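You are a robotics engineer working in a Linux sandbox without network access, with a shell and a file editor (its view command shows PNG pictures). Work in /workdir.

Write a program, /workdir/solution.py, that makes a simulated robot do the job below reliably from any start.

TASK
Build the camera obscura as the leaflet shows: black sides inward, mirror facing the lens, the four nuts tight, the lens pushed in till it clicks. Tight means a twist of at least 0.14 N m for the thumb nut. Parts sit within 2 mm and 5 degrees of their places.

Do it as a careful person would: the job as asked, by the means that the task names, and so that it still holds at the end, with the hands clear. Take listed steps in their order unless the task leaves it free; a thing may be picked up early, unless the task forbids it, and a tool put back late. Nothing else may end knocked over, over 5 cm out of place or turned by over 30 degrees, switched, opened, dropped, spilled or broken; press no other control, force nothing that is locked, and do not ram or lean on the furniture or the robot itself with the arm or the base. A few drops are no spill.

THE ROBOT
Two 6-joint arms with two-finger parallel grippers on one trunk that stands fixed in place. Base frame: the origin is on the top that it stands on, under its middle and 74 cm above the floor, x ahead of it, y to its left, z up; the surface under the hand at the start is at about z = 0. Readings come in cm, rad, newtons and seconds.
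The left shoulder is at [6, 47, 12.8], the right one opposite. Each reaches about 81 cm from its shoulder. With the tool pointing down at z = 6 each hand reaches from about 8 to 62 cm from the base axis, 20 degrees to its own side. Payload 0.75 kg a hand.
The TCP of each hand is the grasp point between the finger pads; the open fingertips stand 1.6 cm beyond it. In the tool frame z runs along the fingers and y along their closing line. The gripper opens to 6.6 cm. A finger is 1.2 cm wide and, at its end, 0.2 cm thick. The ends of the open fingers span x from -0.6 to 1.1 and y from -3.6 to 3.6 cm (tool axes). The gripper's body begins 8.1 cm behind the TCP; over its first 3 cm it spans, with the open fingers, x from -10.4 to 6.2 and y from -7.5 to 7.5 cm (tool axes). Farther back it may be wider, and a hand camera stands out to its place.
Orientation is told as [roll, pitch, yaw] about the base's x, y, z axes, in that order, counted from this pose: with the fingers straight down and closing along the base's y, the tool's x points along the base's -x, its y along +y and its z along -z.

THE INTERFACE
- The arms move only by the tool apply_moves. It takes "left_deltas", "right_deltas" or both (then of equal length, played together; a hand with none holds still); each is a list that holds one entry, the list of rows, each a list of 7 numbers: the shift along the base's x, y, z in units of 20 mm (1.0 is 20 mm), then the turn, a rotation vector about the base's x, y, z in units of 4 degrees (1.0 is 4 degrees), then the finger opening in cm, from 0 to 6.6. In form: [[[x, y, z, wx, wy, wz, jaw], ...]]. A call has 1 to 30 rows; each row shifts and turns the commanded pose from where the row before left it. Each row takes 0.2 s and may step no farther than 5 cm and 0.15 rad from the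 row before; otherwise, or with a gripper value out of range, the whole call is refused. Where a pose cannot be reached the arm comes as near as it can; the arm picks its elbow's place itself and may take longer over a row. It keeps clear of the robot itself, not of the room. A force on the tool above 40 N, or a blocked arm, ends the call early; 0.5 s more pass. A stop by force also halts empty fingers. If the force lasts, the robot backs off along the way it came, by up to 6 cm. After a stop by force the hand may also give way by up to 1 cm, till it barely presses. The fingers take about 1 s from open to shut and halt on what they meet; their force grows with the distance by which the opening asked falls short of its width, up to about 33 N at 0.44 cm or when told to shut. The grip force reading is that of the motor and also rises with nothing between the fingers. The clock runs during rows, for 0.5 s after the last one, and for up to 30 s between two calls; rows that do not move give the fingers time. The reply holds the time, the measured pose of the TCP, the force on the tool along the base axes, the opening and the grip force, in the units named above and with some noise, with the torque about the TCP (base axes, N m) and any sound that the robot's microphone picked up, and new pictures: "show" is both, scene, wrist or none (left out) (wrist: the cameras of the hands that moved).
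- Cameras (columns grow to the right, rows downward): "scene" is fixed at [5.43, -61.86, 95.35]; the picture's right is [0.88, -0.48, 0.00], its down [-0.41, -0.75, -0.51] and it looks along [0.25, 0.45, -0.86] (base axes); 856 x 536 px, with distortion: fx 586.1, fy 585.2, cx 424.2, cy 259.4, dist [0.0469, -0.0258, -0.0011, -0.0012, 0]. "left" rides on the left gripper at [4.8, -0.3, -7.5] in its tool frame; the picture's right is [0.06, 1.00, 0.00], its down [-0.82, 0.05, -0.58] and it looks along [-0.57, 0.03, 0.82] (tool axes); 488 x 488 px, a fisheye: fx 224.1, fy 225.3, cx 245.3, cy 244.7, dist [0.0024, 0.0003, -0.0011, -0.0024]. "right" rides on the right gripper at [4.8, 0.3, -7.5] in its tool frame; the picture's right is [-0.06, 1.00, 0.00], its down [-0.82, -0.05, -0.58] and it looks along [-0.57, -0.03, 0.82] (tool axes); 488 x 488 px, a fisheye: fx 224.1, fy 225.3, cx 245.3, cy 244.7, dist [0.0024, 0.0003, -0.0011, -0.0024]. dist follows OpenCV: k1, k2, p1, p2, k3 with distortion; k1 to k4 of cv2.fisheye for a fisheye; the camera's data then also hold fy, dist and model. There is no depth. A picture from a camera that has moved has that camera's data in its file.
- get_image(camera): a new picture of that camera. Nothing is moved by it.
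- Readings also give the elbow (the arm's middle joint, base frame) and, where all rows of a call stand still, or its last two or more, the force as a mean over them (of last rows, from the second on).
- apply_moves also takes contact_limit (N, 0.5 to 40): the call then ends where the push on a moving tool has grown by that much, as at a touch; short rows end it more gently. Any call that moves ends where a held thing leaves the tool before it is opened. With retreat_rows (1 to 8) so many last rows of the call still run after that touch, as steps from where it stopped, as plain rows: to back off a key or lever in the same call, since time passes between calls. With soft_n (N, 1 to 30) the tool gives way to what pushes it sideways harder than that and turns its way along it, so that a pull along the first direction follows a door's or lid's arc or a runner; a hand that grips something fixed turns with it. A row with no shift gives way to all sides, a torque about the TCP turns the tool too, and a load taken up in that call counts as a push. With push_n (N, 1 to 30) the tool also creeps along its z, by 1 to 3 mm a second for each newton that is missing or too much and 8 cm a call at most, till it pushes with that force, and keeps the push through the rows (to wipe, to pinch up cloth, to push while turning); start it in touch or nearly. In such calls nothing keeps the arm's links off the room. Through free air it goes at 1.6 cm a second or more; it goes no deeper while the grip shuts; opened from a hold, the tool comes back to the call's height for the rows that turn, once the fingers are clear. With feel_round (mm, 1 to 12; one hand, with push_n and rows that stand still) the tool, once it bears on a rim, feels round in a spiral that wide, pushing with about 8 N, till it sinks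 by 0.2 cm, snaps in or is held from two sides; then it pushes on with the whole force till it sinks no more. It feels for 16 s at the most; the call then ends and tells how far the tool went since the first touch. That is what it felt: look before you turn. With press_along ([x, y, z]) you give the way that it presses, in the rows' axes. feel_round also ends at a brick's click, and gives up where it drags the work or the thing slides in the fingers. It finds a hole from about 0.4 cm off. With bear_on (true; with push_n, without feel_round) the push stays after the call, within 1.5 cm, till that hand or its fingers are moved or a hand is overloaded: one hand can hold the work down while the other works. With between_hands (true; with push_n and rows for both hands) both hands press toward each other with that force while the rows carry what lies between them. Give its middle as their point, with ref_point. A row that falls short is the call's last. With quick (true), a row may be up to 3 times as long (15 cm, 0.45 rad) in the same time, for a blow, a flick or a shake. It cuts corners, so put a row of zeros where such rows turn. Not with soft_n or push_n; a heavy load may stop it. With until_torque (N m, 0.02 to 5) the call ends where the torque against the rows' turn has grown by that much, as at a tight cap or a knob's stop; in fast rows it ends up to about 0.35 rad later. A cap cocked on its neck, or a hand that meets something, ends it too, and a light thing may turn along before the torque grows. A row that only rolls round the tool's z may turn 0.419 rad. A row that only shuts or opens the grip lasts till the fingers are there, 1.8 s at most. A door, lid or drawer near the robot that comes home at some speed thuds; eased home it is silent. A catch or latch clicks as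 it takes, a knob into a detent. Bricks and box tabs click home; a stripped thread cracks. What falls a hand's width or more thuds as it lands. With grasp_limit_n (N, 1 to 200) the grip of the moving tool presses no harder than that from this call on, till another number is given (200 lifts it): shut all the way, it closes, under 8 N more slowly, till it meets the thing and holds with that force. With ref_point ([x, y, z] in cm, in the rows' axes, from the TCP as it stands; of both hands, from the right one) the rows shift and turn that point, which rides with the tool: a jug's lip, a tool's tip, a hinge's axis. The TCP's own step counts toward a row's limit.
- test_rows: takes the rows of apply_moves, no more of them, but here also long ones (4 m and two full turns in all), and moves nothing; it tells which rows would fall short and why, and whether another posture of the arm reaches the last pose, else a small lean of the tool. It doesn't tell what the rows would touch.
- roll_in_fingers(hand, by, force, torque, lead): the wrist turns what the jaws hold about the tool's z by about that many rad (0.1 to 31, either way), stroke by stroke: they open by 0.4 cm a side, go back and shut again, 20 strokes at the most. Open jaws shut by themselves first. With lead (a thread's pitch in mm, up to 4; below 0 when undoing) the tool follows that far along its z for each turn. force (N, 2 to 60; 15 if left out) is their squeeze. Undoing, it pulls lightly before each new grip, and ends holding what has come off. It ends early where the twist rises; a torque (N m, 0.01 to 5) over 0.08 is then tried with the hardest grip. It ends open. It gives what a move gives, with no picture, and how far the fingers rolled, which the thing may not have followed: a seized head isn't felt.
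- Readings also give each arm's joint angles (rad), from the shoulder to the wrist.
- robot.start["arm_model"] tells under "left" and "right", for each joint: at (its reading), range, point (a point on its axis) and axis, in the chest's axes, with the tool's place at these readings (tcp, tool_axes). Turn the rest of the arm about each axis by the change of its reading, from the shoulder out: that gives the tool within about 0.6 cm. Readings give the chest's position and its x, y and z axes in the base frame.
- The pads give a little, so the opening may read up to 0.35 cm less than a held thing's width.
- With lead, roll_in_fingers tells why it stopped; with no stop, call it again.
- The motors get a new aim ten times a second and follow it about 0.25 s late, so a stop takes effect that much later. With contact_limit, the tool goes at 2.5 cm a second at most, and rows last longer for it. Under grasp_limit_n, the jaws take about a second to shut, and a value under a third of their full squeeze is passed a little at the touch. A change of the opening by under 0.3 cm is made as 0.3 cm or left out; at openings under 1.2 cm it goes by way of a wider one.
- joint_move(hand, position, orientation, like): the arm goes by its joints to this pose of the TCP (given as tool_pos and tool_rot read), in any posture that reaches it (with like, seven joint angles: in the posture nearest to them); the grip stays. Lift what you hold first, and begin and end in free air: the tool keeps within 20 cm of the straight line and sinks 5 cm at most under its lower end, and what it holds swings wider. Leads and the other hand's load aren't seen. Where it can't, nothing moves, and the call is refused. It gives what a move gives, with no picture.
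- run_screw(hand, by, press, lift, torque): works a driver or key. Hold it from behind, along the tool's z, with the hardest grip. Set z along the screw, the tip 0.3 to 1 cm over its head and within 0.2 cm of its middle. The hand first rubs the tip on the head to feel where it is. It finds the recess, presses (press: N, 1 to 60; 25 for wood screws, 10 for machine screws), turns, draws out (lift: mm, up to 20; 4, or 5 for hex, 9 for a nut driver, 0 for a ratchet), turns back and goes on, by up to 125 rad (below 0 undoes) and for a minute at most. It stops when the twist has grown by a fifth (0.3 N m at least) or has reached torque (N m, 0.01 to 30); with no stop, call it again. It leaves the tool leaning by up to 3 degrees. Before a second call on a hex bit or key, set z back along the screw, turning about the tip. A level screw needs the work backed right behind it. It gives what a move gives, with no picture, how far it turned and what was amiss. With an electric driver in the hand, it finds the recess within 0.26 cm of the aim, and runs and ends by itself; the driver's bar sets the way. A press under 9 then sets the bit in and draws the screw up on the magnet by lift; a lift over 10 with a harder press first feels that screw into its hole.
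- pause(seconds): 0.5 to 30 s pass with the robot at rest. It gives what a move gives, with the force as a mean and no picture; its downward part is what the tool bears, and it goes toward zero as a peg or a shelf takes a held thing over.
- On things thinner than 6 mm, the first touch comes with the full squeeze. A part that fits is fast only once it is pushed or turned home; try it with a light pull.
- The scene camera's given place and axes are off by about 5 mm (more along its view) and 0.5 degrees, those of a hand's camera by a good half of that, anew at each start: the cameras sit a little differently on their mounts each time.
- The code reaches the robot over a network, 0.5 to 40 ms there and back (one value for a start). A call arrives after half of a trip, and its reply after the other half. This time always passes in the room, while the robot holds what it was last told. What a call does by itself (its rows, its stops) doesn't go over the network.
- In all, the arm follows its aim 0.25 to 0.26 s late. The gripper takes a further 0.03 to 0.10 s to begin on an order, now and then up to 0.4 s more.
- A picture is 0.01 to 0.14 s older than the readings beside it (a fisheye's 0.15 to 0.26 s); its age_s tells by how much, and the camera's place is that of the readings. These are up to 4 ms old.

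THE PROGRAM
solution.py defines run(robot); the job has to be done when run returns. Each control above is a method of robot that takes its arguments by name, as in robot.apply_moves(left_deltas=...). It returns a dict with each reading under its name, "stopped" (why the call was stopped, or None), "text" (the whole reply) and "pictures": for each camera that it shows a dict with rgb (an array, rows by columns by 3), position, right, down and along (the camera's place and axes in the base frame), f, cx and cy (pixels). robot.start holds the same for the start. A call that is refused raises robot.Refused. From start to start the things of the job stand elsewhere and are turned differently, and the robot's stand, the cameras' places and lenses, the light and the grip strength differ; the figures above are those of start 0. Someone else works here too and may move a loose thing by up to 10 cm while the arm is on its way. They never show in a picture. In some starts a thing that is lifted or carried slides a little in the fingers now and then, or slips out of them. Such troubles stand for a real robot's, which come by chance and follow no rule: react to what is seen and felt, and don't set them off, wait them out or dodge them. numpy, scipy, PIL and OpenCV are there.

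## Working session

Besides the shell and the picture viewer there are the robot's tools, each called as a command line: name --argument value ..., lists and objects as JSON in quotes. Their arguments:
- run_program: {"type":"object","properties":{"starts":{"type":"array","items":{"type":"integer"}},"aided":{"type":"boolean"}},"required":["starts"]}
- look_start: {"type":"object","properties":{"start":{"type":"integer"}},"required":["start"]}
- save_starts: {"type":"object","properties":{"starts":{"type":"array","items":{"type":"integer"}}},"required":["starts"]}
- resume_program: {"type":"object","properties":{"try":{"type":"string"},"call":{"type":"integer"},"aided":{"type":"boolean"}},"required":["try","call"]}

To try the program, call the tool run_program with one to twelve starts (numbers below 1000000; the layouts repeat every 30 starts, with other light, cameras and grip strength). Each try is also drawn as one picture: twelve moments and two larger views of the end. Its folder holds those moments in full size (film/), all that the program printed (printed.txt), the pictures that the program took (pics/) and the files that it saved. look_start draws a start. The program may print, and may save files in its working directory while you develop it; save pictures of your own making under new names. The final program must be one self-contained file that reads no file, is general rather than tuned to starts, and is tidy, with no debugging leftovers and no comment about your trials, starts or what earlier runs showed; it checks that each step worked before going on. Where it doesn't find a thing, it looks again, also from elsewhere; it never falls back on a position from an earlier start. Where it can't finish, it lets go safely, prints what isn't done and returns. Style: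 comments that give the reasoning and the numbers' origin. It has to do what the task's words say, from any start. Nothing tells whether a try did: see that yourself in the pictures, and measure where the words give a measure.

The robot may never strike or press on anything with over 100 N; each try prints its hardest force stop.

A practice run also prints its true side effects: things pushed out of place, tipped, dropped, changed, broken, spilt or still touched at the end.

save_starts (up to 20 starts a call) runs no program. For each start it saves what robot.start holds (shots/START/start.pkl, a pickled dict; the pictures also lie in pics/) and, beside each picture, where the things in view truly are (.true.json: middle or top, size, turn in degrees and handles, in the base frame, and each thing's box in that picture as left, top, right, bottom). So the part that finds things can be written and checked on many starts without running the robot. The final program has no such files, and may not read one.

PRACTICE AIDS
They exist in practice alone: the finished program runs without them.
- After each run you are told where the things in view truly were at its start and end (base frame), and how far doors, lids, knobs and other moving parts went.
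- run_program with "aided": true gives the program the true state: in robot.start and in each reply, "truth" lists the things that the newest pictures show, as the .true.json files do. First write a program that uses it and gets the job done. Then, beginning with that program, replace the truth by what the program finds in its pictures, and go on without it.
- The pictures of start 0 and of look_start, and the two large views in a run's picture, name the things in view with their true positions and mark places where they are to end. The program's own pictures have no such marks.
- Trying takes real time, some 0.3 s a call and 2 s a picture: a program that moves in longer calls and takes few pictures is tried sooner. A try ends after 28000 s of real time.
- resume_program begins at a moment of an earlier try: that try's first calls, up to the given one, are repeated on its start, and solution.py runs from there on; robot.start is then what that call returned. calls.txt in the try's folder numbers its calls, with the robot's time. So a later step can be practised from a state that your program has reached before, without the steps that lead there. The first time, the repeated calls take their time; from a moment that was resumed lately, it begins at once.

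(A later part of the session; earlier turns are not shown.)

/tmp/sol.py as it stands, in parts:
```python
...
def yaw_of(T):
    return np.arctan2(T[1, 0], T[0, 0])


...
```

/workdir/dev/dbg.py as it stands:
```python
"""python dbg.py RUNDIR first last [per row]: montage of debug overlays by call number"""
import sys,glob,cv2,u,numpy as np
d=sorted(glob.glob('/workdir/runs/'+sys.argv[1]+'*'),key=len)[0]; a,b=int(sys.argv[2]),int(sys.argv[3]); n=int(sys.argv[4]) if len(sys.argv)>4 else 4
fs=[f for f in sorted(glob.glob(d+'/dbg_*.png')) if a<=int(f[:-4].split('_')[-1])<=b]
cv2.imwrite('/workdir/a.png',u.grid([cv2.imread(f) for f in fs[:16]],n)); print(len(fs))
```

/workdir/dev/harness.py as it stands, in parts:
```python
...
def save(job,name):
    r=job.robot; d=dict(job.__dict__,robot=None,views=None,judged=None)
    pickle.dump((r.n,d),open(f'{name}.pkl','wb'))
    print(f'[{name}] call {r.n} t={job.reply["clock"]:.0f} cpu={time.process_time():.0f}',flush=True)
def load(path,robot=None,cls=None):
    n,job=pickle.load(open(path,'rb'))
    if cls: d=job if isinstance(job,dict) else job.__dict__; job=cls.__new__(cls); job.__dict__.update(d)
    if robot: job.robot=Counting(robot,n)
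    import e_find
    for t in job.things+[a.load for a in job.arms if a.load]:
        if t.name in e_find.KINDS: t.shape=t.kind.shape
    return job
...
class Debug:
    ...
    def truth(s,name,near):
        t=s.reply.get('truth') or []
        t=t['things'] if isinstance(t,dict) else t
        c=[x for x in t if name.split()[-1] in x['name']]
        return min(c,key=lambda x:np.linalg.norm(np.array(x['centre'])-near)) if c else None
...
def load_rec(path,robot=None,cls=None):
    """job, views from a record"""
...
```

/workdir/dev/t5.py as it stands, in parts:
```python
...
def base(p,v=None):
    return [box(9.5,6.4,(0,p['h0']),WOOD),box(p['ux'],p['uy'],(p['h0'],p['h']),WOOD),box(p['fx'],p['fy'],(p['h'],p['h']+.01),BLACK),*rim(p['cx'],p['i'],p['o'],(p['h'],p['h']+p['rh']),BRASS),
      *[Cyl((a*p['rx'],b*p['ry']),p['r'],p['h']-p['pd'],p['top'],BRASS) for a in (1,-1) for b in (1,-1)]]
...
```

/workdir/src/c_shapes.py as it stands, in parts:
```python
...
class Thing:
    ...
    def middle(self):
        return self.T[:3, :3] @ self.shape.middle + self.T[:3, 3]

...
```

```bash
cd /workdir; sed -n '/^class Search/,/^class Part/p' src/e_find.py | head -150; sed -n '/^class Part/,/^FAMILIES/p' src/e_find.py
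```

```text
class Search:
    """Finds things in a few views. What is found, or known beforehand, is left out of later searches."""

    def __init__(self, views, known):
        self.views, self.known, self.doubts = views, [], []
        self.stuff = {view: (stuff_seen(view) * 255).astype(np.uint8) for view in views}
        self.rays = {view: view.rays(COARSE).astype(np.float32) for view in views}
        self.unexplained = {view: view.shows(COARSE) for view in views}
        for view in views:
            self.hide(view, [view.hand, *view.robot])
        self.add(*known)

    def hide(self, view, things):
        covered = (cast(things, view.eye, self.rays[view])[3] >= 0).reshape(163, 163).astype(np.uint8)
        self.unexplained[view] &= cv2.dilate(covered, np.ones((3, 3))).ravel() == 0

    def add(self, *things):
        self.known += things
        for view in self.views:
            self.hide(view, things)

    def layer(self, xs, ys, z):
        """For each stuff, how well the points at this height suit it, over all views that see them."""
        points = np.stack(np.broadcast_arrays(xs[None], ys[:, None], z), -1).astype(np.float32)
        total = np.tile(np.float32([.12, .03, .03, .03, .03, .03]), (*points.shape[:2], 1))
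        for view in self.views:
            near = (30 / norm(points - view.eye)) ** 2
            some = near > .25
            pixels = np.clip(view.project(points[some]) + .5, 0, 487).astype(int)
            weight = near[some] * self.unexplained[view][pixels[:, 1] // 3 * 163 + pixels[:, 0] // 3] / 255
            total[some] += self.stuff[view][pixels[:, 1], pixels[:, 0]] * weight[:, None]
        return (total / total[..., :5].sum(2, keepdims=True)) @ SUITS.T

    def table(self):
        """The middle and the half sizes of the table, whose two ends lie otherwise from start to start."""
        ys = np.arange(50., 80)
        ends = [side * ys[np.argmax(np.r_[np.median(self.layer(np.arange(15., 50), side * ys, 0)[..., TABLE], 1)[:-1] < .5, True])] for side in (1, -1)]
        return (TABLE_MIDDLE, np.mean(ends)), (TABLE_HALF, np.ptp(ends) / 2 - 2)

    def guesses(self, kind, middle, half, count):
        """The likeliest places and turns for a thing of this kind in that rectangle, from slices through its shape."""
        pad = kind.pad
        xs, ys = [np.arange(-int(h / CELL) - pad, int(h / CELL) + pad + 1) * CELL + m for m, h in zip(middle, half)]
        score = np.zeros((len(kind.yaws), len(ys), len(xs)), np.float32)
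        for z, stencils in kind.stencils.items():
            suits = cv2.split(self.layer(xs, ys, z))
            for number, stuff, stencil in stencils:
                score[number] += cv2.filter2D(suits[stuff], -1, stencil)
        score, found = score[:, pad:-pad, pad:-pad], []
        for _ in range(count):
            k, j, i = np.unravel_index(score.argmax(), score.shape)
            found.append((score[k, j, i], flat(xs[pad + i], ys[pad + j], kind.yaws[k])))
            score[np.abs(wrap(kind.yaws - kind.yaws[k])) < .4, max(j - 4, 0):j + 5, max(i - 4, 0):i + 5] = 0
        return found

    def cover(self, thing, view):
        """Over the unexplained pixels that the thing would cover: their number, how they suit it, and how the table."""
        _, _, stuff, which = cast([thing], view.eye, self.rays[view])
        some = (which == 0) & self.unexplained[view]
        x, y = COARSE[some].astype(int).T
        seen = self.stuff[view][y, x] / 255
        return np.array([some.sum(), (seen * SUITS[stuff[some]]).sum(), seen[:, TABLE].sum()])

    def judge(self, part):
        """Fits a guess to the edges in its best views. Gives how well it then suits them (0 to 1), and how much it explains."""
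        covers = {view: self.cover(part, view)[0] for view in self.views if norm(part.middle - view.eye) < 55}
        views = [view for view in sorted(covers, key=covers.get)[-6:] if covers[view] > 8]
        edges = adjust(views, {part: part.kind.play}, self.known + part.support(), (6, 4, 2.5, 1.5))
        count, suited, bare = sum([self.cover(part, view) for view in views], np.array([1, 0, 0]))
        part.marks = agreement(edges), suited / count  # dev
        return (2 * agreement(edges) + suited / count) / 3, suited - bare

    def find(self, kinds, tipped, least):
        """One part for each entry of kinds, as far as they earn at least that mark. Kinds that look alike compete for what is seen."""
        judged, found, wanted = [], [], [kind.name for kind in kinds]
        poses = [pose for kind in dict.fromkeys(kinds) for pose in [kind] + TIPPED[kind.name] * tipped]
        for kind in poses:
            for score, T in self.guesses(kind, *self.table, kind.tries * wanted.count(kind.name) + 2):
                parts = [Part(kind, T @ about(2, turned) @ kind.rest) for turned in kind.turns if score > .45]
                judged += [(*self.judge(part), part) for part in parts]
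                for part in parts: part.score = score  # dev
        for mark, _, part in sorted(judged, key=lambda entry: -entry[0] * (entry[1] if len(poses) > 1 else 1)):
            whole = [part, *part.support()]
            if part.name in wanted and all(apart(thing, other) for thing in whole for other in self.known):
                if mark > least:
                    found.append(part)
                    wanted.remove(part.name)
                    self.add(*whole)
                else:
                    self.doubts.append((mark, part))
        self.judged = judged  # dev
        return found

    def riddles(self, kinds, fixed, visited):
        """Places that are worth a closer look: the best doubtful guesses for these kinds, and those that look least like bare table."""
        xs, ys = [np.arange(m - h + 2, m + h - 2, CELL) for m, h in zip(*self.table)]
        points = np.stack(np.broadcast_arrays(xs[None], ys[:, None], .7), -1)
        odd = self.layer(xs, ys, .7) @ (np.eye(EDGE + 1)[EDGE] - np.eye(EDGE + 1)[TABLE]) + 1
        for thing in self.known + fixed:
            odd[thing.shape.distance(at(inv(thing.T), points.reshape(-1, 3))).reshape(odd.shape) < 1.5] = 0
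        names = {kind.name for kind in kinds}
        odd, found = cv2.GaussianBlur(odd, (0, 0), 1.5), []
        for mark, part in self.doubts:
            odd += mark * (part.name in names) * (norm(points[..., :2] - part.middle[:2]) < .5)
        for _ in range(min(len(kinds), 3) + 1):
            for point in visited + found:
                odd[norm(points[..., :2] - point[:2]) < 7] = 0
            found.append(points[np.unravel_index(odd.argmax(), odd.shape)] + [0, 0, 2])
        return found


class Part(Thing):
class Part(Thing):
    def __init__(self, kind, T):
        super().__init__(kind.shape, T, kind.name)
        self.become(kind, T)

    def become(self, kind, T):
        """It now lies at T, in the pose of that kind."""
        self.kind, self.T, self.pivot = kind, T, frame(axes=kind.rest[:3, :3].T)

    def support(self):
        """The stand or cradle that it comes in."""
        return [Thing(self.kind.stand, flat(*self.T[:2, 3], yaw_of(self.T)), "stand")] if self.kind.stand else []


class Kind:
    """A kind of part in one pose: its shape, the heights at which slices tell it best, and the turn after which these look the same.

    turns are those that only its edges or faces tell apart; height is where it rests in its stand.
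    """

    def __init__(self, name, shape, slices, period=360, turns=(0,), count=1, stand=None, height=0, play=ON_TABLE, tries=4,
                 edges=False, tipped=None):
        self.name, self.shape, self.slices, self.turns, self.count = name, shape, slices, np.multiply(turns, DEG), count
        self.stand, self.rest, self.play, self.tries, self.edges = stand, shift(z=height), play, tries, edges
        if tipped is not None:
            self.rest = shift(*-at(tipped, shape.middle)[:2], -lowest(Thing(shape, tipped))) @ tipped
        self.yaws = np.arange(0, period, min(30, 5 * max(1, round(12 / shape.radius)))) * DEG
        self.pad = int((norm(at(self.rest, shape.skin)[:, :2]).max() + 2.2) / CELL)

    def stencils(self):
        """For each slice, turn and stuff: where that stuff belongs. The part, its upper edges and the table round it count alike."""
        grid = np.stack(np.meshgrid(*[np.arange(-self.pad, self.pad + 1) * CELL] * 2), -1).reshape(-1, 2)
        wires = self.shape.skin[self.shape.distance(self.shape.skin + .1 * self.rest[2, :3]) > .03]
        stencils = {z: [] for z in self.slices}
        for number, yaw in enumerate(self.yaws):
            masks = []
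            for z in self.slices:
                points = at(inv(about(2, yaw) @ self.rest), np.c_[grid, np.full(len(grid), z)])
                distance, stuff = np.full(len(grid), np.inf), np.full(len(grid), -1)
                for solid in self.shape.solids:
                    gap = solid.distance(points)
                    distance, stuff = np.minimum(distance, gap), np.where(gap < .1, np.ravel(solid.stuff)[0], stuff)
                stuff[(distance > .6) & (distance < 1.7)] = TABLE
                if self.edges:
                    stuff[norm(points[:, None] - wires).min(1) < .36] = EDGE
                masks += [(z, one, stuff == one) for one in np.unique(stuff[stuff >= 0])]
            groups = [one if one in (TABLE, EDGE) else WOOD for _, one, _ in masks]
            for (z, one, mask), group in zip(masks, groups):
                total = len(set(groups)) * sum(other.sum() for (_, _, other), its in zip(masks, groups) if its == group)
                stencils[z].append((number, one, (mask / total).reshape(2 * self.pad + 1, -1).astype(np.float32)))
        return stencils


PANELS = dict(period=180, turns=(0, 180), stand=STAND, height=.8, play=IN_STAND, tries=3, edges=True)
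KINDS = {kind.name: kind for kind in (
    Kind("base", BASE, (FLOOR,)),
    Kind("top plate", PLATE, (.75,), period=180, turns=(0, 180), tries=2),
    Kind("side panel", SIDE, (7.3, 8.35), count=2, **PANELS),
    Kind("lens board", BOARD, (7.3, 8.35), **PANELS),
    Kind("end panel", END, (7.3, 8.35), **PANELS),
    Kind("hood", HOOD, (1.8, 4.8)),
    Kind("mirror block", MIRROR, (.85, 2.6, 4.4, 6.1), tries=6, edges=True),
    Kind("lens", LENS, (2.55, 3.55), stand=CRADLE, height=2.55, play=np.array([3, 3, .05, .001, .005, .5]), tries=8),
    Kind("screen", SCREEN, (.75, 1.35), period=90, edges=True),
    Kind("post", POST, (2, 7.5), period=90, count=4),
    Kind("nut", NUT, (.8,), period=1, count=4, tries=2))}
QUARTER = np.pi / 2
# The other poses in which a part can lie on the table, once it has fallen or been put down.
TIPPED = {name: [] for name in KINDS} | {
    "post": [Kind("post", POST, (2.1,), 180, (0, 180), tipped=about(1, QUARTER) @ about(2, roll)) for roll in (0, 2 * QUARTER)],
    "mirror block": [Kind("mirror block", MIRROR, slices, edges=True, tipped=tipped) for slices, tipped in (
        ((2.7, 5.3), about(0, QUARTER)), ((2.7, 5.3), about(0, -QUARTER)), ((.85, 2.6, 4.4), about(1, QUARTER)),
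        ((.85, 2.2, 3.6), about(1, -135.5 * DEG)))],
    "nut": [Kind("nut", NUT, (1, 1.6), 180, tipped=about(1, -QUARTER))],
    "lens": [Kind("lens", LENS, (1.9, 2.9), tries=8, tipped=about(1, 1.5 * DEG)),
             Kind("lens", LENS, (2, 4.6), 1, tipped=about(1, -QUARTER)), Kind("lens", LENS, (2, 3.4), 1, tipped=about(1, QUARTER))]}
PRINT = Kind("leaflet", DRAWINGS, DRAWN_AT)
PRINT.yaws = np.arange(-20, 21, 2) * DEG  # it faces the robot
# Large, clear things are sought first; each line's kinds are sought together.
FAMILIES = [["base"], ["top plate"], ["hood"], ["lens"], ["post"], ["side panel", "lens board", "end panel"], ["screen"], ["mirror block"], ["nut"]]
```

```bash
cd /workdir; sed -n '566,584p' runs/063_start77/log.txt | cut -c1-200; echo ------; sed -n '478,491p' runs/063_start87/log.txt | cut -c1-250; grep -n "nut" runs/063_start87/log.txt | head -5 | cut -c1-250; grep -c "stretched" runs/063_start*/log.txt | tr '\n' ' '; cd dev; cat > t65.py <<'E'
from harness import *
from j_job import *
import pickle
class J(Job,Debug): pass
for tag in ('survey','step5','fail'):
    d=pickle.load(open('/workdir/runs/063_start87/%s.pkl'%tag,'rb'))[0]
    print(tag,[ (t.name,t.middle.round(1).tolist()) for t in d['things'] if t.name in('nut','base','leaflet')])
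    print([(t['name'][:8],t['centre']) for t in d['reply'].get('truth') or [] if 'nut' in t['name']])
    print([(a.q.round(2),a.aim.round(2)) for a in d['arms']])
E
OPENBLAS_NUM_THREADS=1 python t65.py; python - <<'E'
import json,glob
for f in glob.glob('/workdir/shots/27/pics/*scene*.true.json')+glob.glob('/workdir/shots/27/*scene*.true.json'):
    d=json.load(open(f)); d=d if isinstance(d,list) else list(d.values())[0]
    print([ (t.get('name'),t.get('centre')) for t in d if 'nut' in t.get('name','')])
E
```

```text
   760 nut 0.11 mm [-2.2  0.9 -0. ] deg [-0. -0.  0.]
   762 build 0.57 0.58 mm [3.5 0.2 1.8] deg [ 0.   0.1 -9.7]
   762 nut 0.16 0.20 mm [ 14.9 -16.   -0. ] deg [ 0.  0. -0.]
   762 nut 0.20 mm [  8.4 -13.8  -0. ] deg [ 0.  0. -0.]
   nut in tool [-0.18 -0.07  1.5 ] tips 0.38
   roll -2.85 q5 -2.852 h -0.17 off [ 0.   -0.78] T [-0.12, -0.17, 0.03] gap 3.24 grip 0.1 z (10.8, 146.0, 0) clock 1542.4 
   770 nut 0.14 0.15 mm [-0.8  0.  -0. ] deg [-0.  0. -0.]
   770 nut 0.14 mm [-6.2 -1.6 -0. ] deg [ 0. -0. -0.]
   772 build 0.60 0.60 mm [ 0.2 -0.  -0.2] deg [ 0.   0.  -0.2]
   772 nut 0.10 0.09 mm [-0.3  0.2  0. ] deg [ 0.  0. -0.]
   772 nut 0.10 mm [-6.3 -0.2  0. ] deg [ 0.  0. -0.]
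   nut in tool [-0.14 -0.05  1.44] tips 0.30
   roll -2.85 q5 -2.857 h -0.11 off [ 0.47 -0.75] T [-0.2, -0.06, 0.04] gap 3.24 grip 0.0 z (10.8, 146.0, 0) clock 1555.1 
   780 nut 0.16 0.13 mm [-0.2 -0.2 -0. ] deg [ 0. -0.  0.]
   780 nut 0.16 mm [-4.5 -1.9 -0. ] deg [ 0.  0. -0.]
   782 build 0.60 0.60 mm [ 0.  -0.  -0.2] deg [0.  0.  0.1]
   782 nut 0.15 0.16 mm [-0. -0.  0.] deg [ 0.  0. -0.]
   782 nut 0.15 mm [-7.5  0.7  0. ] deg [ 0.  0. -0.]
   nut in tool [-0.21 -0.    1.48] tips 0.31
------
   roll 0.06 q5 0.049 h -0.14 off [-0.21 -0.36] T [-0.1, 0.02, 0.1] gap 1.93 grip 32.7 z (10.8, -140.0, 0) clock 1247.8 
   roll 0.10 q5 0.093 h -0.14 off [-0.29 -0.35] T [-0.12, -0.04, 0.09] gap 1.93 grip 33.4 z (10.8, -143.0, 0) clock 1248.9 
   roll 0.14 q5 0.128 h -0.14 off [-0.34 -0.33] T [0.1, -0.04, 0.13] gap 1.93 grip 33.1 z (10.8, -145.0, 0) clock 1250.0 
   roll 0.18 q5 0.169 h -0.10 off [-1.27 -0.86] T [0.28, 0.01, 0.12] gap 1.93 grip 33.1 z (10.8, -147.0, 0) clock 1251.2 
   roll 0.22 q5 0.208 h -0.10 off [-1.27 -0.87] T [-0.13, 0.22, 0.11] gap 1.93 grip 33.6 z (10.8, -149.0, 0) clock 1252.3 
   roll 0.26 q5 0.250 h -0.10 off [-1.26 -0.84] T [0.05, 0.15, 0.15] gap 1.93 grip 32.5 z (10.8, -151.0, 0) clock 1253.4 
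   roll 0.30 q5 0.289 h -0.09 off [-1.39 -0.79] T [0.05, -0.06, 0.21] gap 1.93 grip 32.8 z (10.8, -153.0, 0) clock 1254.5 
   roll 0.34 q5 0.322 h -0.09 off [-1.4  -0.74] T [0.14, -0.15, 0.22] gap 1.93 grip 33.2 z (10.8, -155.0, 0) clock 1255.6 
   roll 0.38 q5 0.361 h -0.09 off [-1.45 -0.73] T [0.0, -0.06, 0.24] gap 1.93 grip 32.3 z (10.8, -157.0, 0) clock 1256.7 
nut r 1 True  0.32 tug 0.15 s5 T 15 21 22 24 h -0.07 #630
  take nut right cost 3.5 lean 0 
   635 nut 0.00 mm [0. 0. 0.] deg [ 0. -0. -0.]
   635 nut 0.00 0.00 mm [0. 0. 0.] deg [0. 0. 0.]
   bare 0.00 of 0
3:site (20 -5 -158) far 24 rough 17 exact 42 clear nut mi:r0/0/84 po:l1/15/66 po:r2/30/81 po:l3/30/51 po:l3/30/53 si:l1/0/51 si:r5/15/63 en:l2/30/69 le:l2/15/53 to:r0/0/61 nu:r1/0/64 nu:r1/0/72 nu:r3/0/91 nu:l* nu:l1/0/56 sc:r2/15/83 ho:r0/0/63 LE:r5
4:site (21 -3 2) far 34 rough 18 exact 43 clear nut mi:r0/0/69 po:l1/15/60 po:r2/30/89 po:l2/30/57 po:l3/30/68 si:l0/0/57 si:r4/30/58 en:l2/15/49 le:l0/15/62 to:r0/0/65 nu:l1/0/65 nu:r1/0/81 nu:r3/0/66 nu:l* nu:l1/0/51 sc:r2/15/77 ho:r0/0/59 LE:r8/52
5:site (17 -3 -118) far 26 rough 18 exact 38 clear nut mi:r0/0/83 po:l1/0/52 po:r2/30/110 po:l2/30/63 po:l2/15/84 si:l0/0/55 si:l1/15/49 en:l4/30/45 le:l0/0/60 to:r0/15/66 nu:l1/0/76 nu:r1/0/83 nu:r3/0/89 nu:l* nu:l1/0/56 sc:r2/15/88 ho:r0/0/56 LE:r*
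6:site (19 -2 152) far 38 rough 19 exact 37 clear nut mi:r0/0/68 po:l0/0/74 po:l2/15/50 po:l2/30/77 po:l3/30/45 si:l0/0/58 si:l1/15/49 en:l0/0/64 le:l2/30/51 to:r0/0/62 nu:l1/0/77 nu:r1/0/78 nu:r3/0/68 nu:l* nu:r1/0/51 sc:r2/15/55 ho:r0/0/57 LE:r4/45
7:site (19 -7 32) far 33 rough 20 exact 41 clear nut mi:r0/0/78 po:l1/15/65 po:r2/30/79 po:l2/30/52 po:l* po:r1/15/102 si:l1/15/51 si:r3/30/56 en:l1/15/53 le:l2/30/54 to:r0/0/82 nu:r1/0/81 nu:r1/0/96 nu:r3/0/67 nu:l* nu:l1/0/55 sc:r2/15/61 ho:r0/0/74
runs/063_start60/log.txt:0 runs/063_start62/log.txt:0 runs/063_start65/log.txt:0 runs/063_start66/log.txt:0 runs/063_start67/log.txt:0 runs/063_start71/log.txt:0 runs/063_start73/log.txt:0 runs/063_start76/log.txt:0 runs/063_start77/log.txt:0 runs/063_start82/log.txt:0 runs/063_start83/log.txt:0 runs/063_start87/log.txt:20 Traceback (most recent call last):
  File "/workdir/dev/t65.py", line 7, in <module>
    print(tag,[ (t.name,t.middle.round(1).tolist()) for t in d['things'] if t.name in('nut','base','leaflet')])
                                                             ~^^^^^^^^^^
TypeError: 'int' object is not subscriptable
Traceback (most recent call last):
  File "<stdin>", line 4, in <module>
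TypeError: 'float' object is not iterable
```

```bash
cd /workdir/dev; sed -n '/^def save/,/^def load_rec/p' harness.py | head -30; python dbg.py 063_start87 633 637 3 >/dev/null; sed -n '629,645p' ../runs/063_start87/calls.txt | tr '\n' ';'; ls ../runs/063_start87/pics | tail -60 | grep png | tr '\n' ' '
```

```text
def save(job,name):
    r=job.robot; d=dict(job.__dict__,robot=None,views=None,judged=None)
    pickle.dump((r.n,d),open(f'{name}.pkl','wb'))
    print(f'[{name}] call {r.n} t={job.reply["clock"]:.0f} cpu={time.process_time():.0f}',flush=True)
def load(path,robot=None,cls=None):
    n,job=pickle.load(open(path,'rb'))
    if cls: d=job if isinstance(job,dict) else job.__dict__; job=cls.__new__(cls); job.__dict__.update(d)
    if robot: job.robot=Counting(robot,n)
    import e_find
    for t in job.things+[a.load for a in job.arms if a.load]:
        if t.name in e_find.KINDS: t.shape=t.kind.shape
    return job
def start_no(): return int(os.getcwd().split('start')[-1].split('_')[0])
import copyreg,e_find
def _kind(name,n=0): return ([e_find.KINDS[name]]+e_find.TIPPED[name])[n]
copyreg.pickle(e_find.Kind,lambda k:(_kind,(k.name,([e_find.KINDS[k.name]]+e_find.TIPPED[k.name]).index(k))))
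def _shape(name):
    import c_shapes; return getattr(c_shapes,name)
_NAMES={id(v):k for k,v in vars(e_find).items() if isinstance(v,e_find.Shape)}
copyreg.pickle(e_find.Shape,lambda s:(_shape,(_NAMES[id(s)],)) if id(s) in _NAMES else (e_find.Shape,tuple(s.solids)))
class Debug:
    """mixed into the job while developing"""
    def record(s,tag,views,**more):
        d=dict(s.__dict__,robot=None,views=None,judged=None,reply=dict(s.reply,pictures=None))
        pickle.dump((d,views,more),open(f'rec_{s.robot.n:04d}_{tag}.pkl','wb'))
    def truth(s,name,near):
        t=s.reply.get('truth') or []
        t=t['things'] if isinstance(t,dict) else t
        c=[x for x in t if name.split()[-1] in x['name']]
        return min(c,key=lambda x:np.linalg.norm(np.array(x['centre'])-near)) if c else None
629 1257.6 s apply_moves;630 1258.5 s apply_moves;631 1259.2 s apply_moves;632 1259.9 s apply_moves;633 1260.6 s apply_moves;634 1262.1 s apply_moves;635 1267.2 s apply_moves;636 1268.6 s apply_moves;637 1269.3 s apply_moves;638 1270.1 s apply_moves;639 1270.8 s apply_moves;640 1271.5 s apply_moves;641 1272.3 s apply_moves;642 1273.0 s apply_moves;643 1273.8 s apply_moves;644 1274.5 s apply_moves;645 1275.7 s apply_moves;623_right.png 632_right.png 640_right.png 646_right.png 652_right.png 658_right.png 664_right.png 687_right.png 688_right.png 689_right.png 690_right.png 691_right.png 692_right.png 693_right.png 694_right.png 695_right.png 696_right.png 709_right.png 710_right.png 711_right.png 712_right.png 713_right.png 714_right.png 716_right.png 717_right.png 718_right.png 720_right.png 721_right.png 722_right.png 723_right.png 
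```

```bash
cd /workdir; sed -n '540,566p' runs/063_start77/log.txt | cut -c1-200
```

```text
   roll 0.06 q5 0.050 h -0.14 off [-0.39  0.96] T [-0.1, -0.13, 0.13] gap 1.93 grip 33.3 z (10.8, -149.0, 0) clock 1471.0 
   roll 0.10 q5 0.088 h -0.14 off [-0.36  1.09] T [-0.13, -0.28, 0.17] gap 1.93 grip 33.1 z (10.8, -149.0, 0) clock 1472.1 
   roll 0.14 q5 0.128 h -0.14 off [-0.33  1.06] T [-0.15, -0.21, 0.21] gap 1.93 grip 33.0 z (10.8, -149.0, 0) clock 1473.3 
   roll 0.18 q5 0.170 h -0.14 off [-0.19  1.1 ] T [-0.21, -0.2, 0.19] gap 1.93 grip 32.7 z (10.8, -149.0, 0) clock 1474.4 
   roll 0.22 q5 0.201 h -0.14 off [-0.14  1.09] T [-0.16, -0.12, 0.25] gap 1.93 grip 33.6 z (10.8, -149.0, 0) clock 1475.5 
nut l 1 True  0.46 tug 0.11 s5 T 17 21 19 25 h -0.15 #731
  take nut left cost 2.8 lean 0 
   736 nut 0.80 mm [-0.3  1.   0.5] deg [0.  0.  0.1]
   bare 0.11 of 117
   739 nut 0.85 mm [0.4 0.6 0.6] deg [-0.   0.  -0.1]
   bare 0.06 of 154
   742 nut 0.56 mm [-0.1 -0.1  0.1] deg [-0.   0.   0.5]
   bare 0.01 of 241
   742 at grasp off mm [-0.5 -0.9  0.5] deg [-0.7 -0.2 -0.1] Fz -1.3 gap 3.84
   743 shut off mm [-0.4 -0.9  0.6] deg [-0.7 -0.2 -0.1] Fz 0.0 gap 1.93
   747 build 0.17 0.18 mm [-0.2 -0.7 -0.1] deg [ 0.   0.  -0.6]
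   747 build 0.17 mm [ 0.5 -7.3 -0.4] deg [0.  0.  1.4]
   747 load 0.00 mm [0. 0. 0.] deg [0. 0. 0.]
   750 build 0.16 0.20 mm [-5.1 -9.9 -0.2] deg [ 0.   0.  -3.7]
   750 build 0.20 mm [ -5.4 -11.4  -0.6] deg [ 0.   0.  -4.6]
   750 load 0.20 mm [-0.2  1.  -1.5] deg [ 1.5  0.3 -0. ]
   751    hover h 1.03 [-0.   0.4 -0.  -0.  -0.2 -0.1]  Fz -3.0 gap 1.93
   752   gate 0.8 feel h 0.07 off mm [-0.4  0.6 -0. ] deg [-0.2 -0.8 -0.2] Fz 1.7 gap 1.93
   roll 2.85 q5 2.826 h 0.07 off [11.87 -0.24] T [-0.03, -0.12, 0.08] gap 1.93 grip 33.1 z (10.8, 105.0, 1) clock 1522.3 
   roll -2.85 q5 -2.838 h -0.15 off [12.9  -0.83] T [0.15, 0.08, 0.0] gap 3.24 grip 0.0 z (10.8, 146.0, 0) clock 1530.0 
   760 nut 0.11 0.09 mm [-1.  -0.7 -0. ] deg [-0.  0.  0.]
   760 nut 0.11 mm [-2.2  0.9 -0. ] deg [-0. -0.  0.]
```

```bash
cd /workdir/dev; cat > t65.py <<'E'
from harness import *
from j_job import *
import glob
class J(Job,Debug): pass
for f in sorted(glob.glob('/workdir/runs/063_start77/rec_*.pkl')):
    n=int(f.split('rec_')[1][:4])
    if n<672 or n>762: continue
    job,v=load_rec(f.split('runs/')[1],None,J)
    b=job.truth('base',job.base.middle)
    print(n,f[-9:-4],b and (b['centre'][:2],b['yaw']),job.base.T[:2,3].round(1),round(yaw_of(job.base.T)/DEG,1),end=' | ')
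print()
for tag in ('survey','step5','fail'):
    job=load('/workdir/runs/063_start87/%s.pkl'%tag,None,J)
    print(tag,[ (t.name,t.middle.round(1).tolist()) for t in job.things if t.name in('nut','base','leaflet')])
    print([(t['centre']) for t in job.reply.get('truth') or [] if 'nut' in t['name']])
E
OPENBLAS_NUM_THREADS=1 python t65.py; grep -n "build 0\.[0-3]" ../runs/063_start*/log.txt | awk -F'[/:]' '{print $3}' | uniq -c; python - <<'E'
from PIL import Image
W=Image.new('RGB',(1464,488))
for k,f in enumerate(['664','687','688']): W.paste(Image.open('/workdir/runs/063_start87/pics/%s_right.png'%f),(488*k,0))
W.save('/workdir/a.png')
E
cat ../runs/063_start87/pics/687_right.json | tr -d ' \n' | cut -c1-300
```

```text
677 7_nut ([22.6, 2.1], 147.0) [22.6  1.8] 152.7 | 685 5_nut ([22.7, 2.7], 143.0) [22.7  3.2] 152.7 | 694 4_nut ([22.7, 2.9], 142.0) [22.9  4.6] 152.7 | 700 0_nut ([22.6, 3.0], 142.0) [22.9  4.8] 152.7 | 708 8_nut ([22.6, 3.1], 141.0) [22.9  5. ] 152.7 | 714 4_nut ([22.6, 3.2], 140.0) [22.8  5.2] 152.7 | 720 0_nut ([22.5, 3.3], 139.0) [22.8  5.4] 152.7 | 747 build ([22.5, 3.3], 139.0) [22.9  5. ] 154.0 | 750 build ([22.5, 3.3], 139.0) [22.3  3.9] 149.5 | 760 0_nut ([22.5, 3.3], 139.0) [22.3  3.9] 149.5 | 762 2_nut ([22.5, 3.3], 139.0) [22.7  3.9] 139.8 | 
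survey [('base', [29.1, -7.7, 5.5]), ('leaflet', [59.0, -20.3, 14.0]), ('nut', [45.8, -4.5, 0.6]), ('nut', [40.9, -18.3, 0.6]), ('nut', [59.8, 6.6, 0.6]), ('nut', [11.5, -0.4, 0.6])]
[[41.1, -18.1, 0.6], [59.7, 6.8, 0.6], [11.7, -0.4, 0.6]]
step5 [('base', [20.1, -2.3, 5.5]), ('leaflet', [59.0, -20.3, 14.0]), ('nut', [45.8, -4.5, 0.6]), ('nut', [40.9, -18.3, 0.6]), ('nut', [59.8, 6.6, 0.6]), ('nut', [31.9, 44.0, 0.6])]
[[41.1, -18.1, 0.6], [59.7, 6.8, 0.6], [31.7, 43.9, 0.6]]
fail [('base', [19.8, -2.2, 5.6]), ('leaflet', [59.0, -20.3, 14.0]), ('nut', [59.8, 6.6, 0.6]), ('nut', [16.0, 5.3, 10.9]), ('nut', [23.7, -9.7, 11.0])]
[[23.8, -9.6, 10.8], [59.7, 6.8, 0.6], [16.6, 5.6, 10.8]]
      2 063_start62
     11 063_start66
      2 063_start73
      4 063_start77
      2 063_start82
{"position":[45.76,1.22,13.81],"right":[0.9987,-0.0434,0.0275],"down":[-0.0511,-0.7859,0.6162],"along":[-0.0051,-0.6168,-0.7871],"f":224.1,"cx":245.3,"cy":244.7,"fy":225.3,"dist":[0.0024,0.0003,-0.0011,-0.0024],"model":"fisheye","age_s":0.175}
```

View /workdir/a.png

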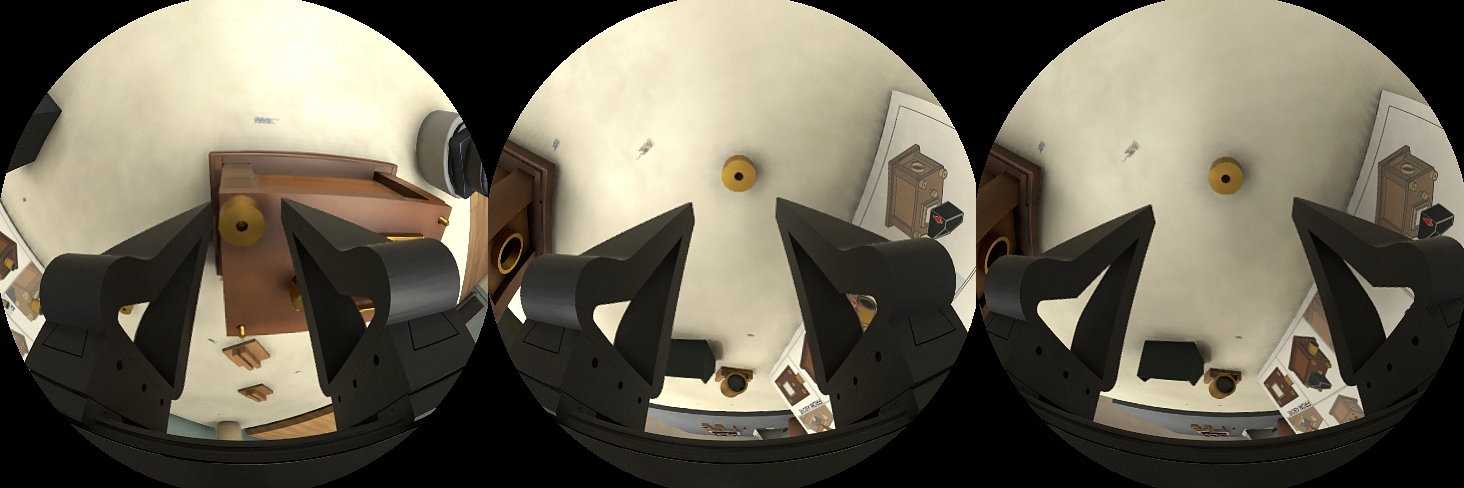

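```bash
cd /workdir; grep -n "^LENS" -A2 src/c_shapes.py; sed -n '/^class Group/,/^class \|^def /p' src/c_shapes.py src/d_vision.py| head -30; grep -h "^lens" runs/063_start*/log.txt | cut -c1-170 | awk 'NR<=60' | grep -n True; grep -h "^push" runs/063_start83/log.txt | head -8 | cut -c1-210; cp -r src backup/src_0530
```

```text
185:LENS = Shape(Rod((0, 0), 1.85, -2.8, 0, BRASS, "x"), Rod((0, 0), 1.95, -3.5, -2.8, BRASS, "x"),
186-             Rod((0, 0), 1.45, 0, 1.18, BRASS, "x"), Rod((0, 0), 1.59, -3.505, -3.4, BLACK, "x"))
187-CRADLE = Shape(box((-3.8, .3), 2.8, (0, .6), WOOD), *[box((-3.8, .3), y, (.6, 1.62), WOOD) for y in ((2.04, 2.8), (-2.8, -2.04))])
class Group:
    """Things that move as one, in the frame of the first."""
    pivot = EYE

    def __init__(self, *members):
        self.members = list(members)

    @property
    def T(self):
        return self.members[0].T

    def put(self, T):
        change = twist(untwist(T @ inv(self.T)))
        for member in self.members:
            member.T = change @ member.T


def corners(x, y):
1:lens l 26 True  7.44 6.71 seen 6.83/7.01 h 0.04 #400
2:lens l 48 True  0.71 seen 0.72/0.72 p6 0.19 -9 p10 0.15 -17 p14 0.03 -19 h 0.06 #958
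3:lens l 0 True  7.51 6.84 seen 6.87/6.80 h 0.03 #463
4:lens l 44 True  0.97 0.56 seen 0.77/0.77 p6 0.59 -3 p10 0.22 -5 p14 0.01 -14 p18 -0.15 -18 h -0.09 #1083
5:lens l 0 True  7.22 6.68 seen 6.69/6.71 h -0.01 #398
25:lens l 35 True  0.70 seen 0.67/0.67 p6 0.32 -13 p10 0.14 -28 p14 -0.17 -23 h -0.14 #1429
26:lens l 1 True  7.66 7.18 6.80 seen 6.81/6.85 h 0.00 #352
27:lens l 45 True  0.94 0.49 seen 0.57/0.57 p6 0.42 -6 p10 -0.01 -10 p14 -0.22 -16 p18 -0.41 -22 h -0.29 #914
28:lens l 14 True  7.14 6.53 seen 6.63/6.65 h 0.08 #383
29:lens r 62 True  0.63 seen 0.63/0.63 p6 0.21 -3 p10 0.07 -12 p14 -0.06 -15 h -0.02 #847
30:lens l 15 True  7.55 6.93 seen 6.93/6.90 h -0.02 #423
31:lens l 0 True  7.36 6.70 seen 6.64/6.70 h -0.01 #434
32:lens r 36 True  0.98 0.49 seen 0.56/0.56 p6 0.39 -6 p10 0.13 -9 p14 -0.05 -16 p18 -0.22 -23 h -0.07 #908
33:lens l 16 True  7.31 6.72 seen 6.62/6.54 h -0.04 #420
push 6 h 0.24 [ 0.    4.82  4.91  1.12 -1.77  0.26] dq [17.74 15.97 -1.    0.89  9.29  1.64] [9.8, 2.0, -0.3] [-0.04, -0.08, -0.06] [0.9, -3.3, 26.1] {'name': 'camera base', 'centre': [19.0, 1.6, 5.5], 'size': 
push 10 h 0.24 [ 0.    5.51  4.41  1.12 -2.1  -0.63] dq [40.66 17.83  1.16 -4.9   7.65  4.48] [15.3, -2.2, 2.1] [-0.07, -0.17, -0.07] [-0.3, -2.8, 27.3] {'name': 'camera base', 'centre': [19.0, 1.6, 5.5], 'size
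push 14 h 0.22 [ 0.    5.45  4.43  1.17 -2.17 -0.72] dq [52.12 18.33  1.62 -3.52 11.6   3.64] [17.3, -4.6, 1.4] [-0.06, -0.2, -0.06] [0.8, -2.4, 27.3] {'name': 'camera base', 'centre': [19.0, 1.6, 5.5], 'size':
push 18 h 0.20 [ 0.    5.5   4.49  1.12 -2.23 -0.72] dq [64.1  18.61  2.79 -1.34 14.91  4.91] [21.1, -4.0, 1.5] [0.0, -0.15, -0.09] [0.6, -2.9, 28.0] {'name': 'camera base', 'centre': [19.0, 1.6, 5.5], 'size': 
push 22 h 0.13 [ 0.    5.56  4.88  1.1  -2.26 -0.72] dq [75.29 20.92  1.49  0.83 19.4   5.87] [21.8, -4.3, 1.2] [-0.05, -0.44, -0.28] [-0.1, -1.6, 27.8] {'name': 'camera base', 'centre': [19.0, 1.6, 5.5], 'size
push 26 h 0.11 [ 0.    5.58  5.07  1.13 -2.39 -0.76] dq [87.96 20.18  4.33  2.96 20.75  5.21] [21.7, -6.9, 0.9] [-0.05, -0.35, -0.21] [-0.7, -1.6, 27.1] {'name': 'camera base', 'centre': [19.0, 1.6, 5.5], 'size
push 30 h 0.05 [ 0.    5.52  6.05  1.16 -2.77 -0.87] dq [100.38  19.57   6.18   2.35  19.     4.71] [22.8, -9.0, 2.1] [-0.07, -0.43, -0.19] [1.2, -1.8, 27.6] {'name': 'camera base', 'centre': [18.9, 1.6, 5.5], 
push 34 h -0.01 [ 0.    5.66  6.83  1.09 -2.98 -0.97] dq [113.14  20.65   5.32   2.4   20.26   6.85] [28.2, -7.1, 1.0] [-0.14, -0.46, -0.21] [-0.1, -2.5, 27.6] {'name': 'camera base', 'centre': [18.9, 1.6, 5.5]
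```

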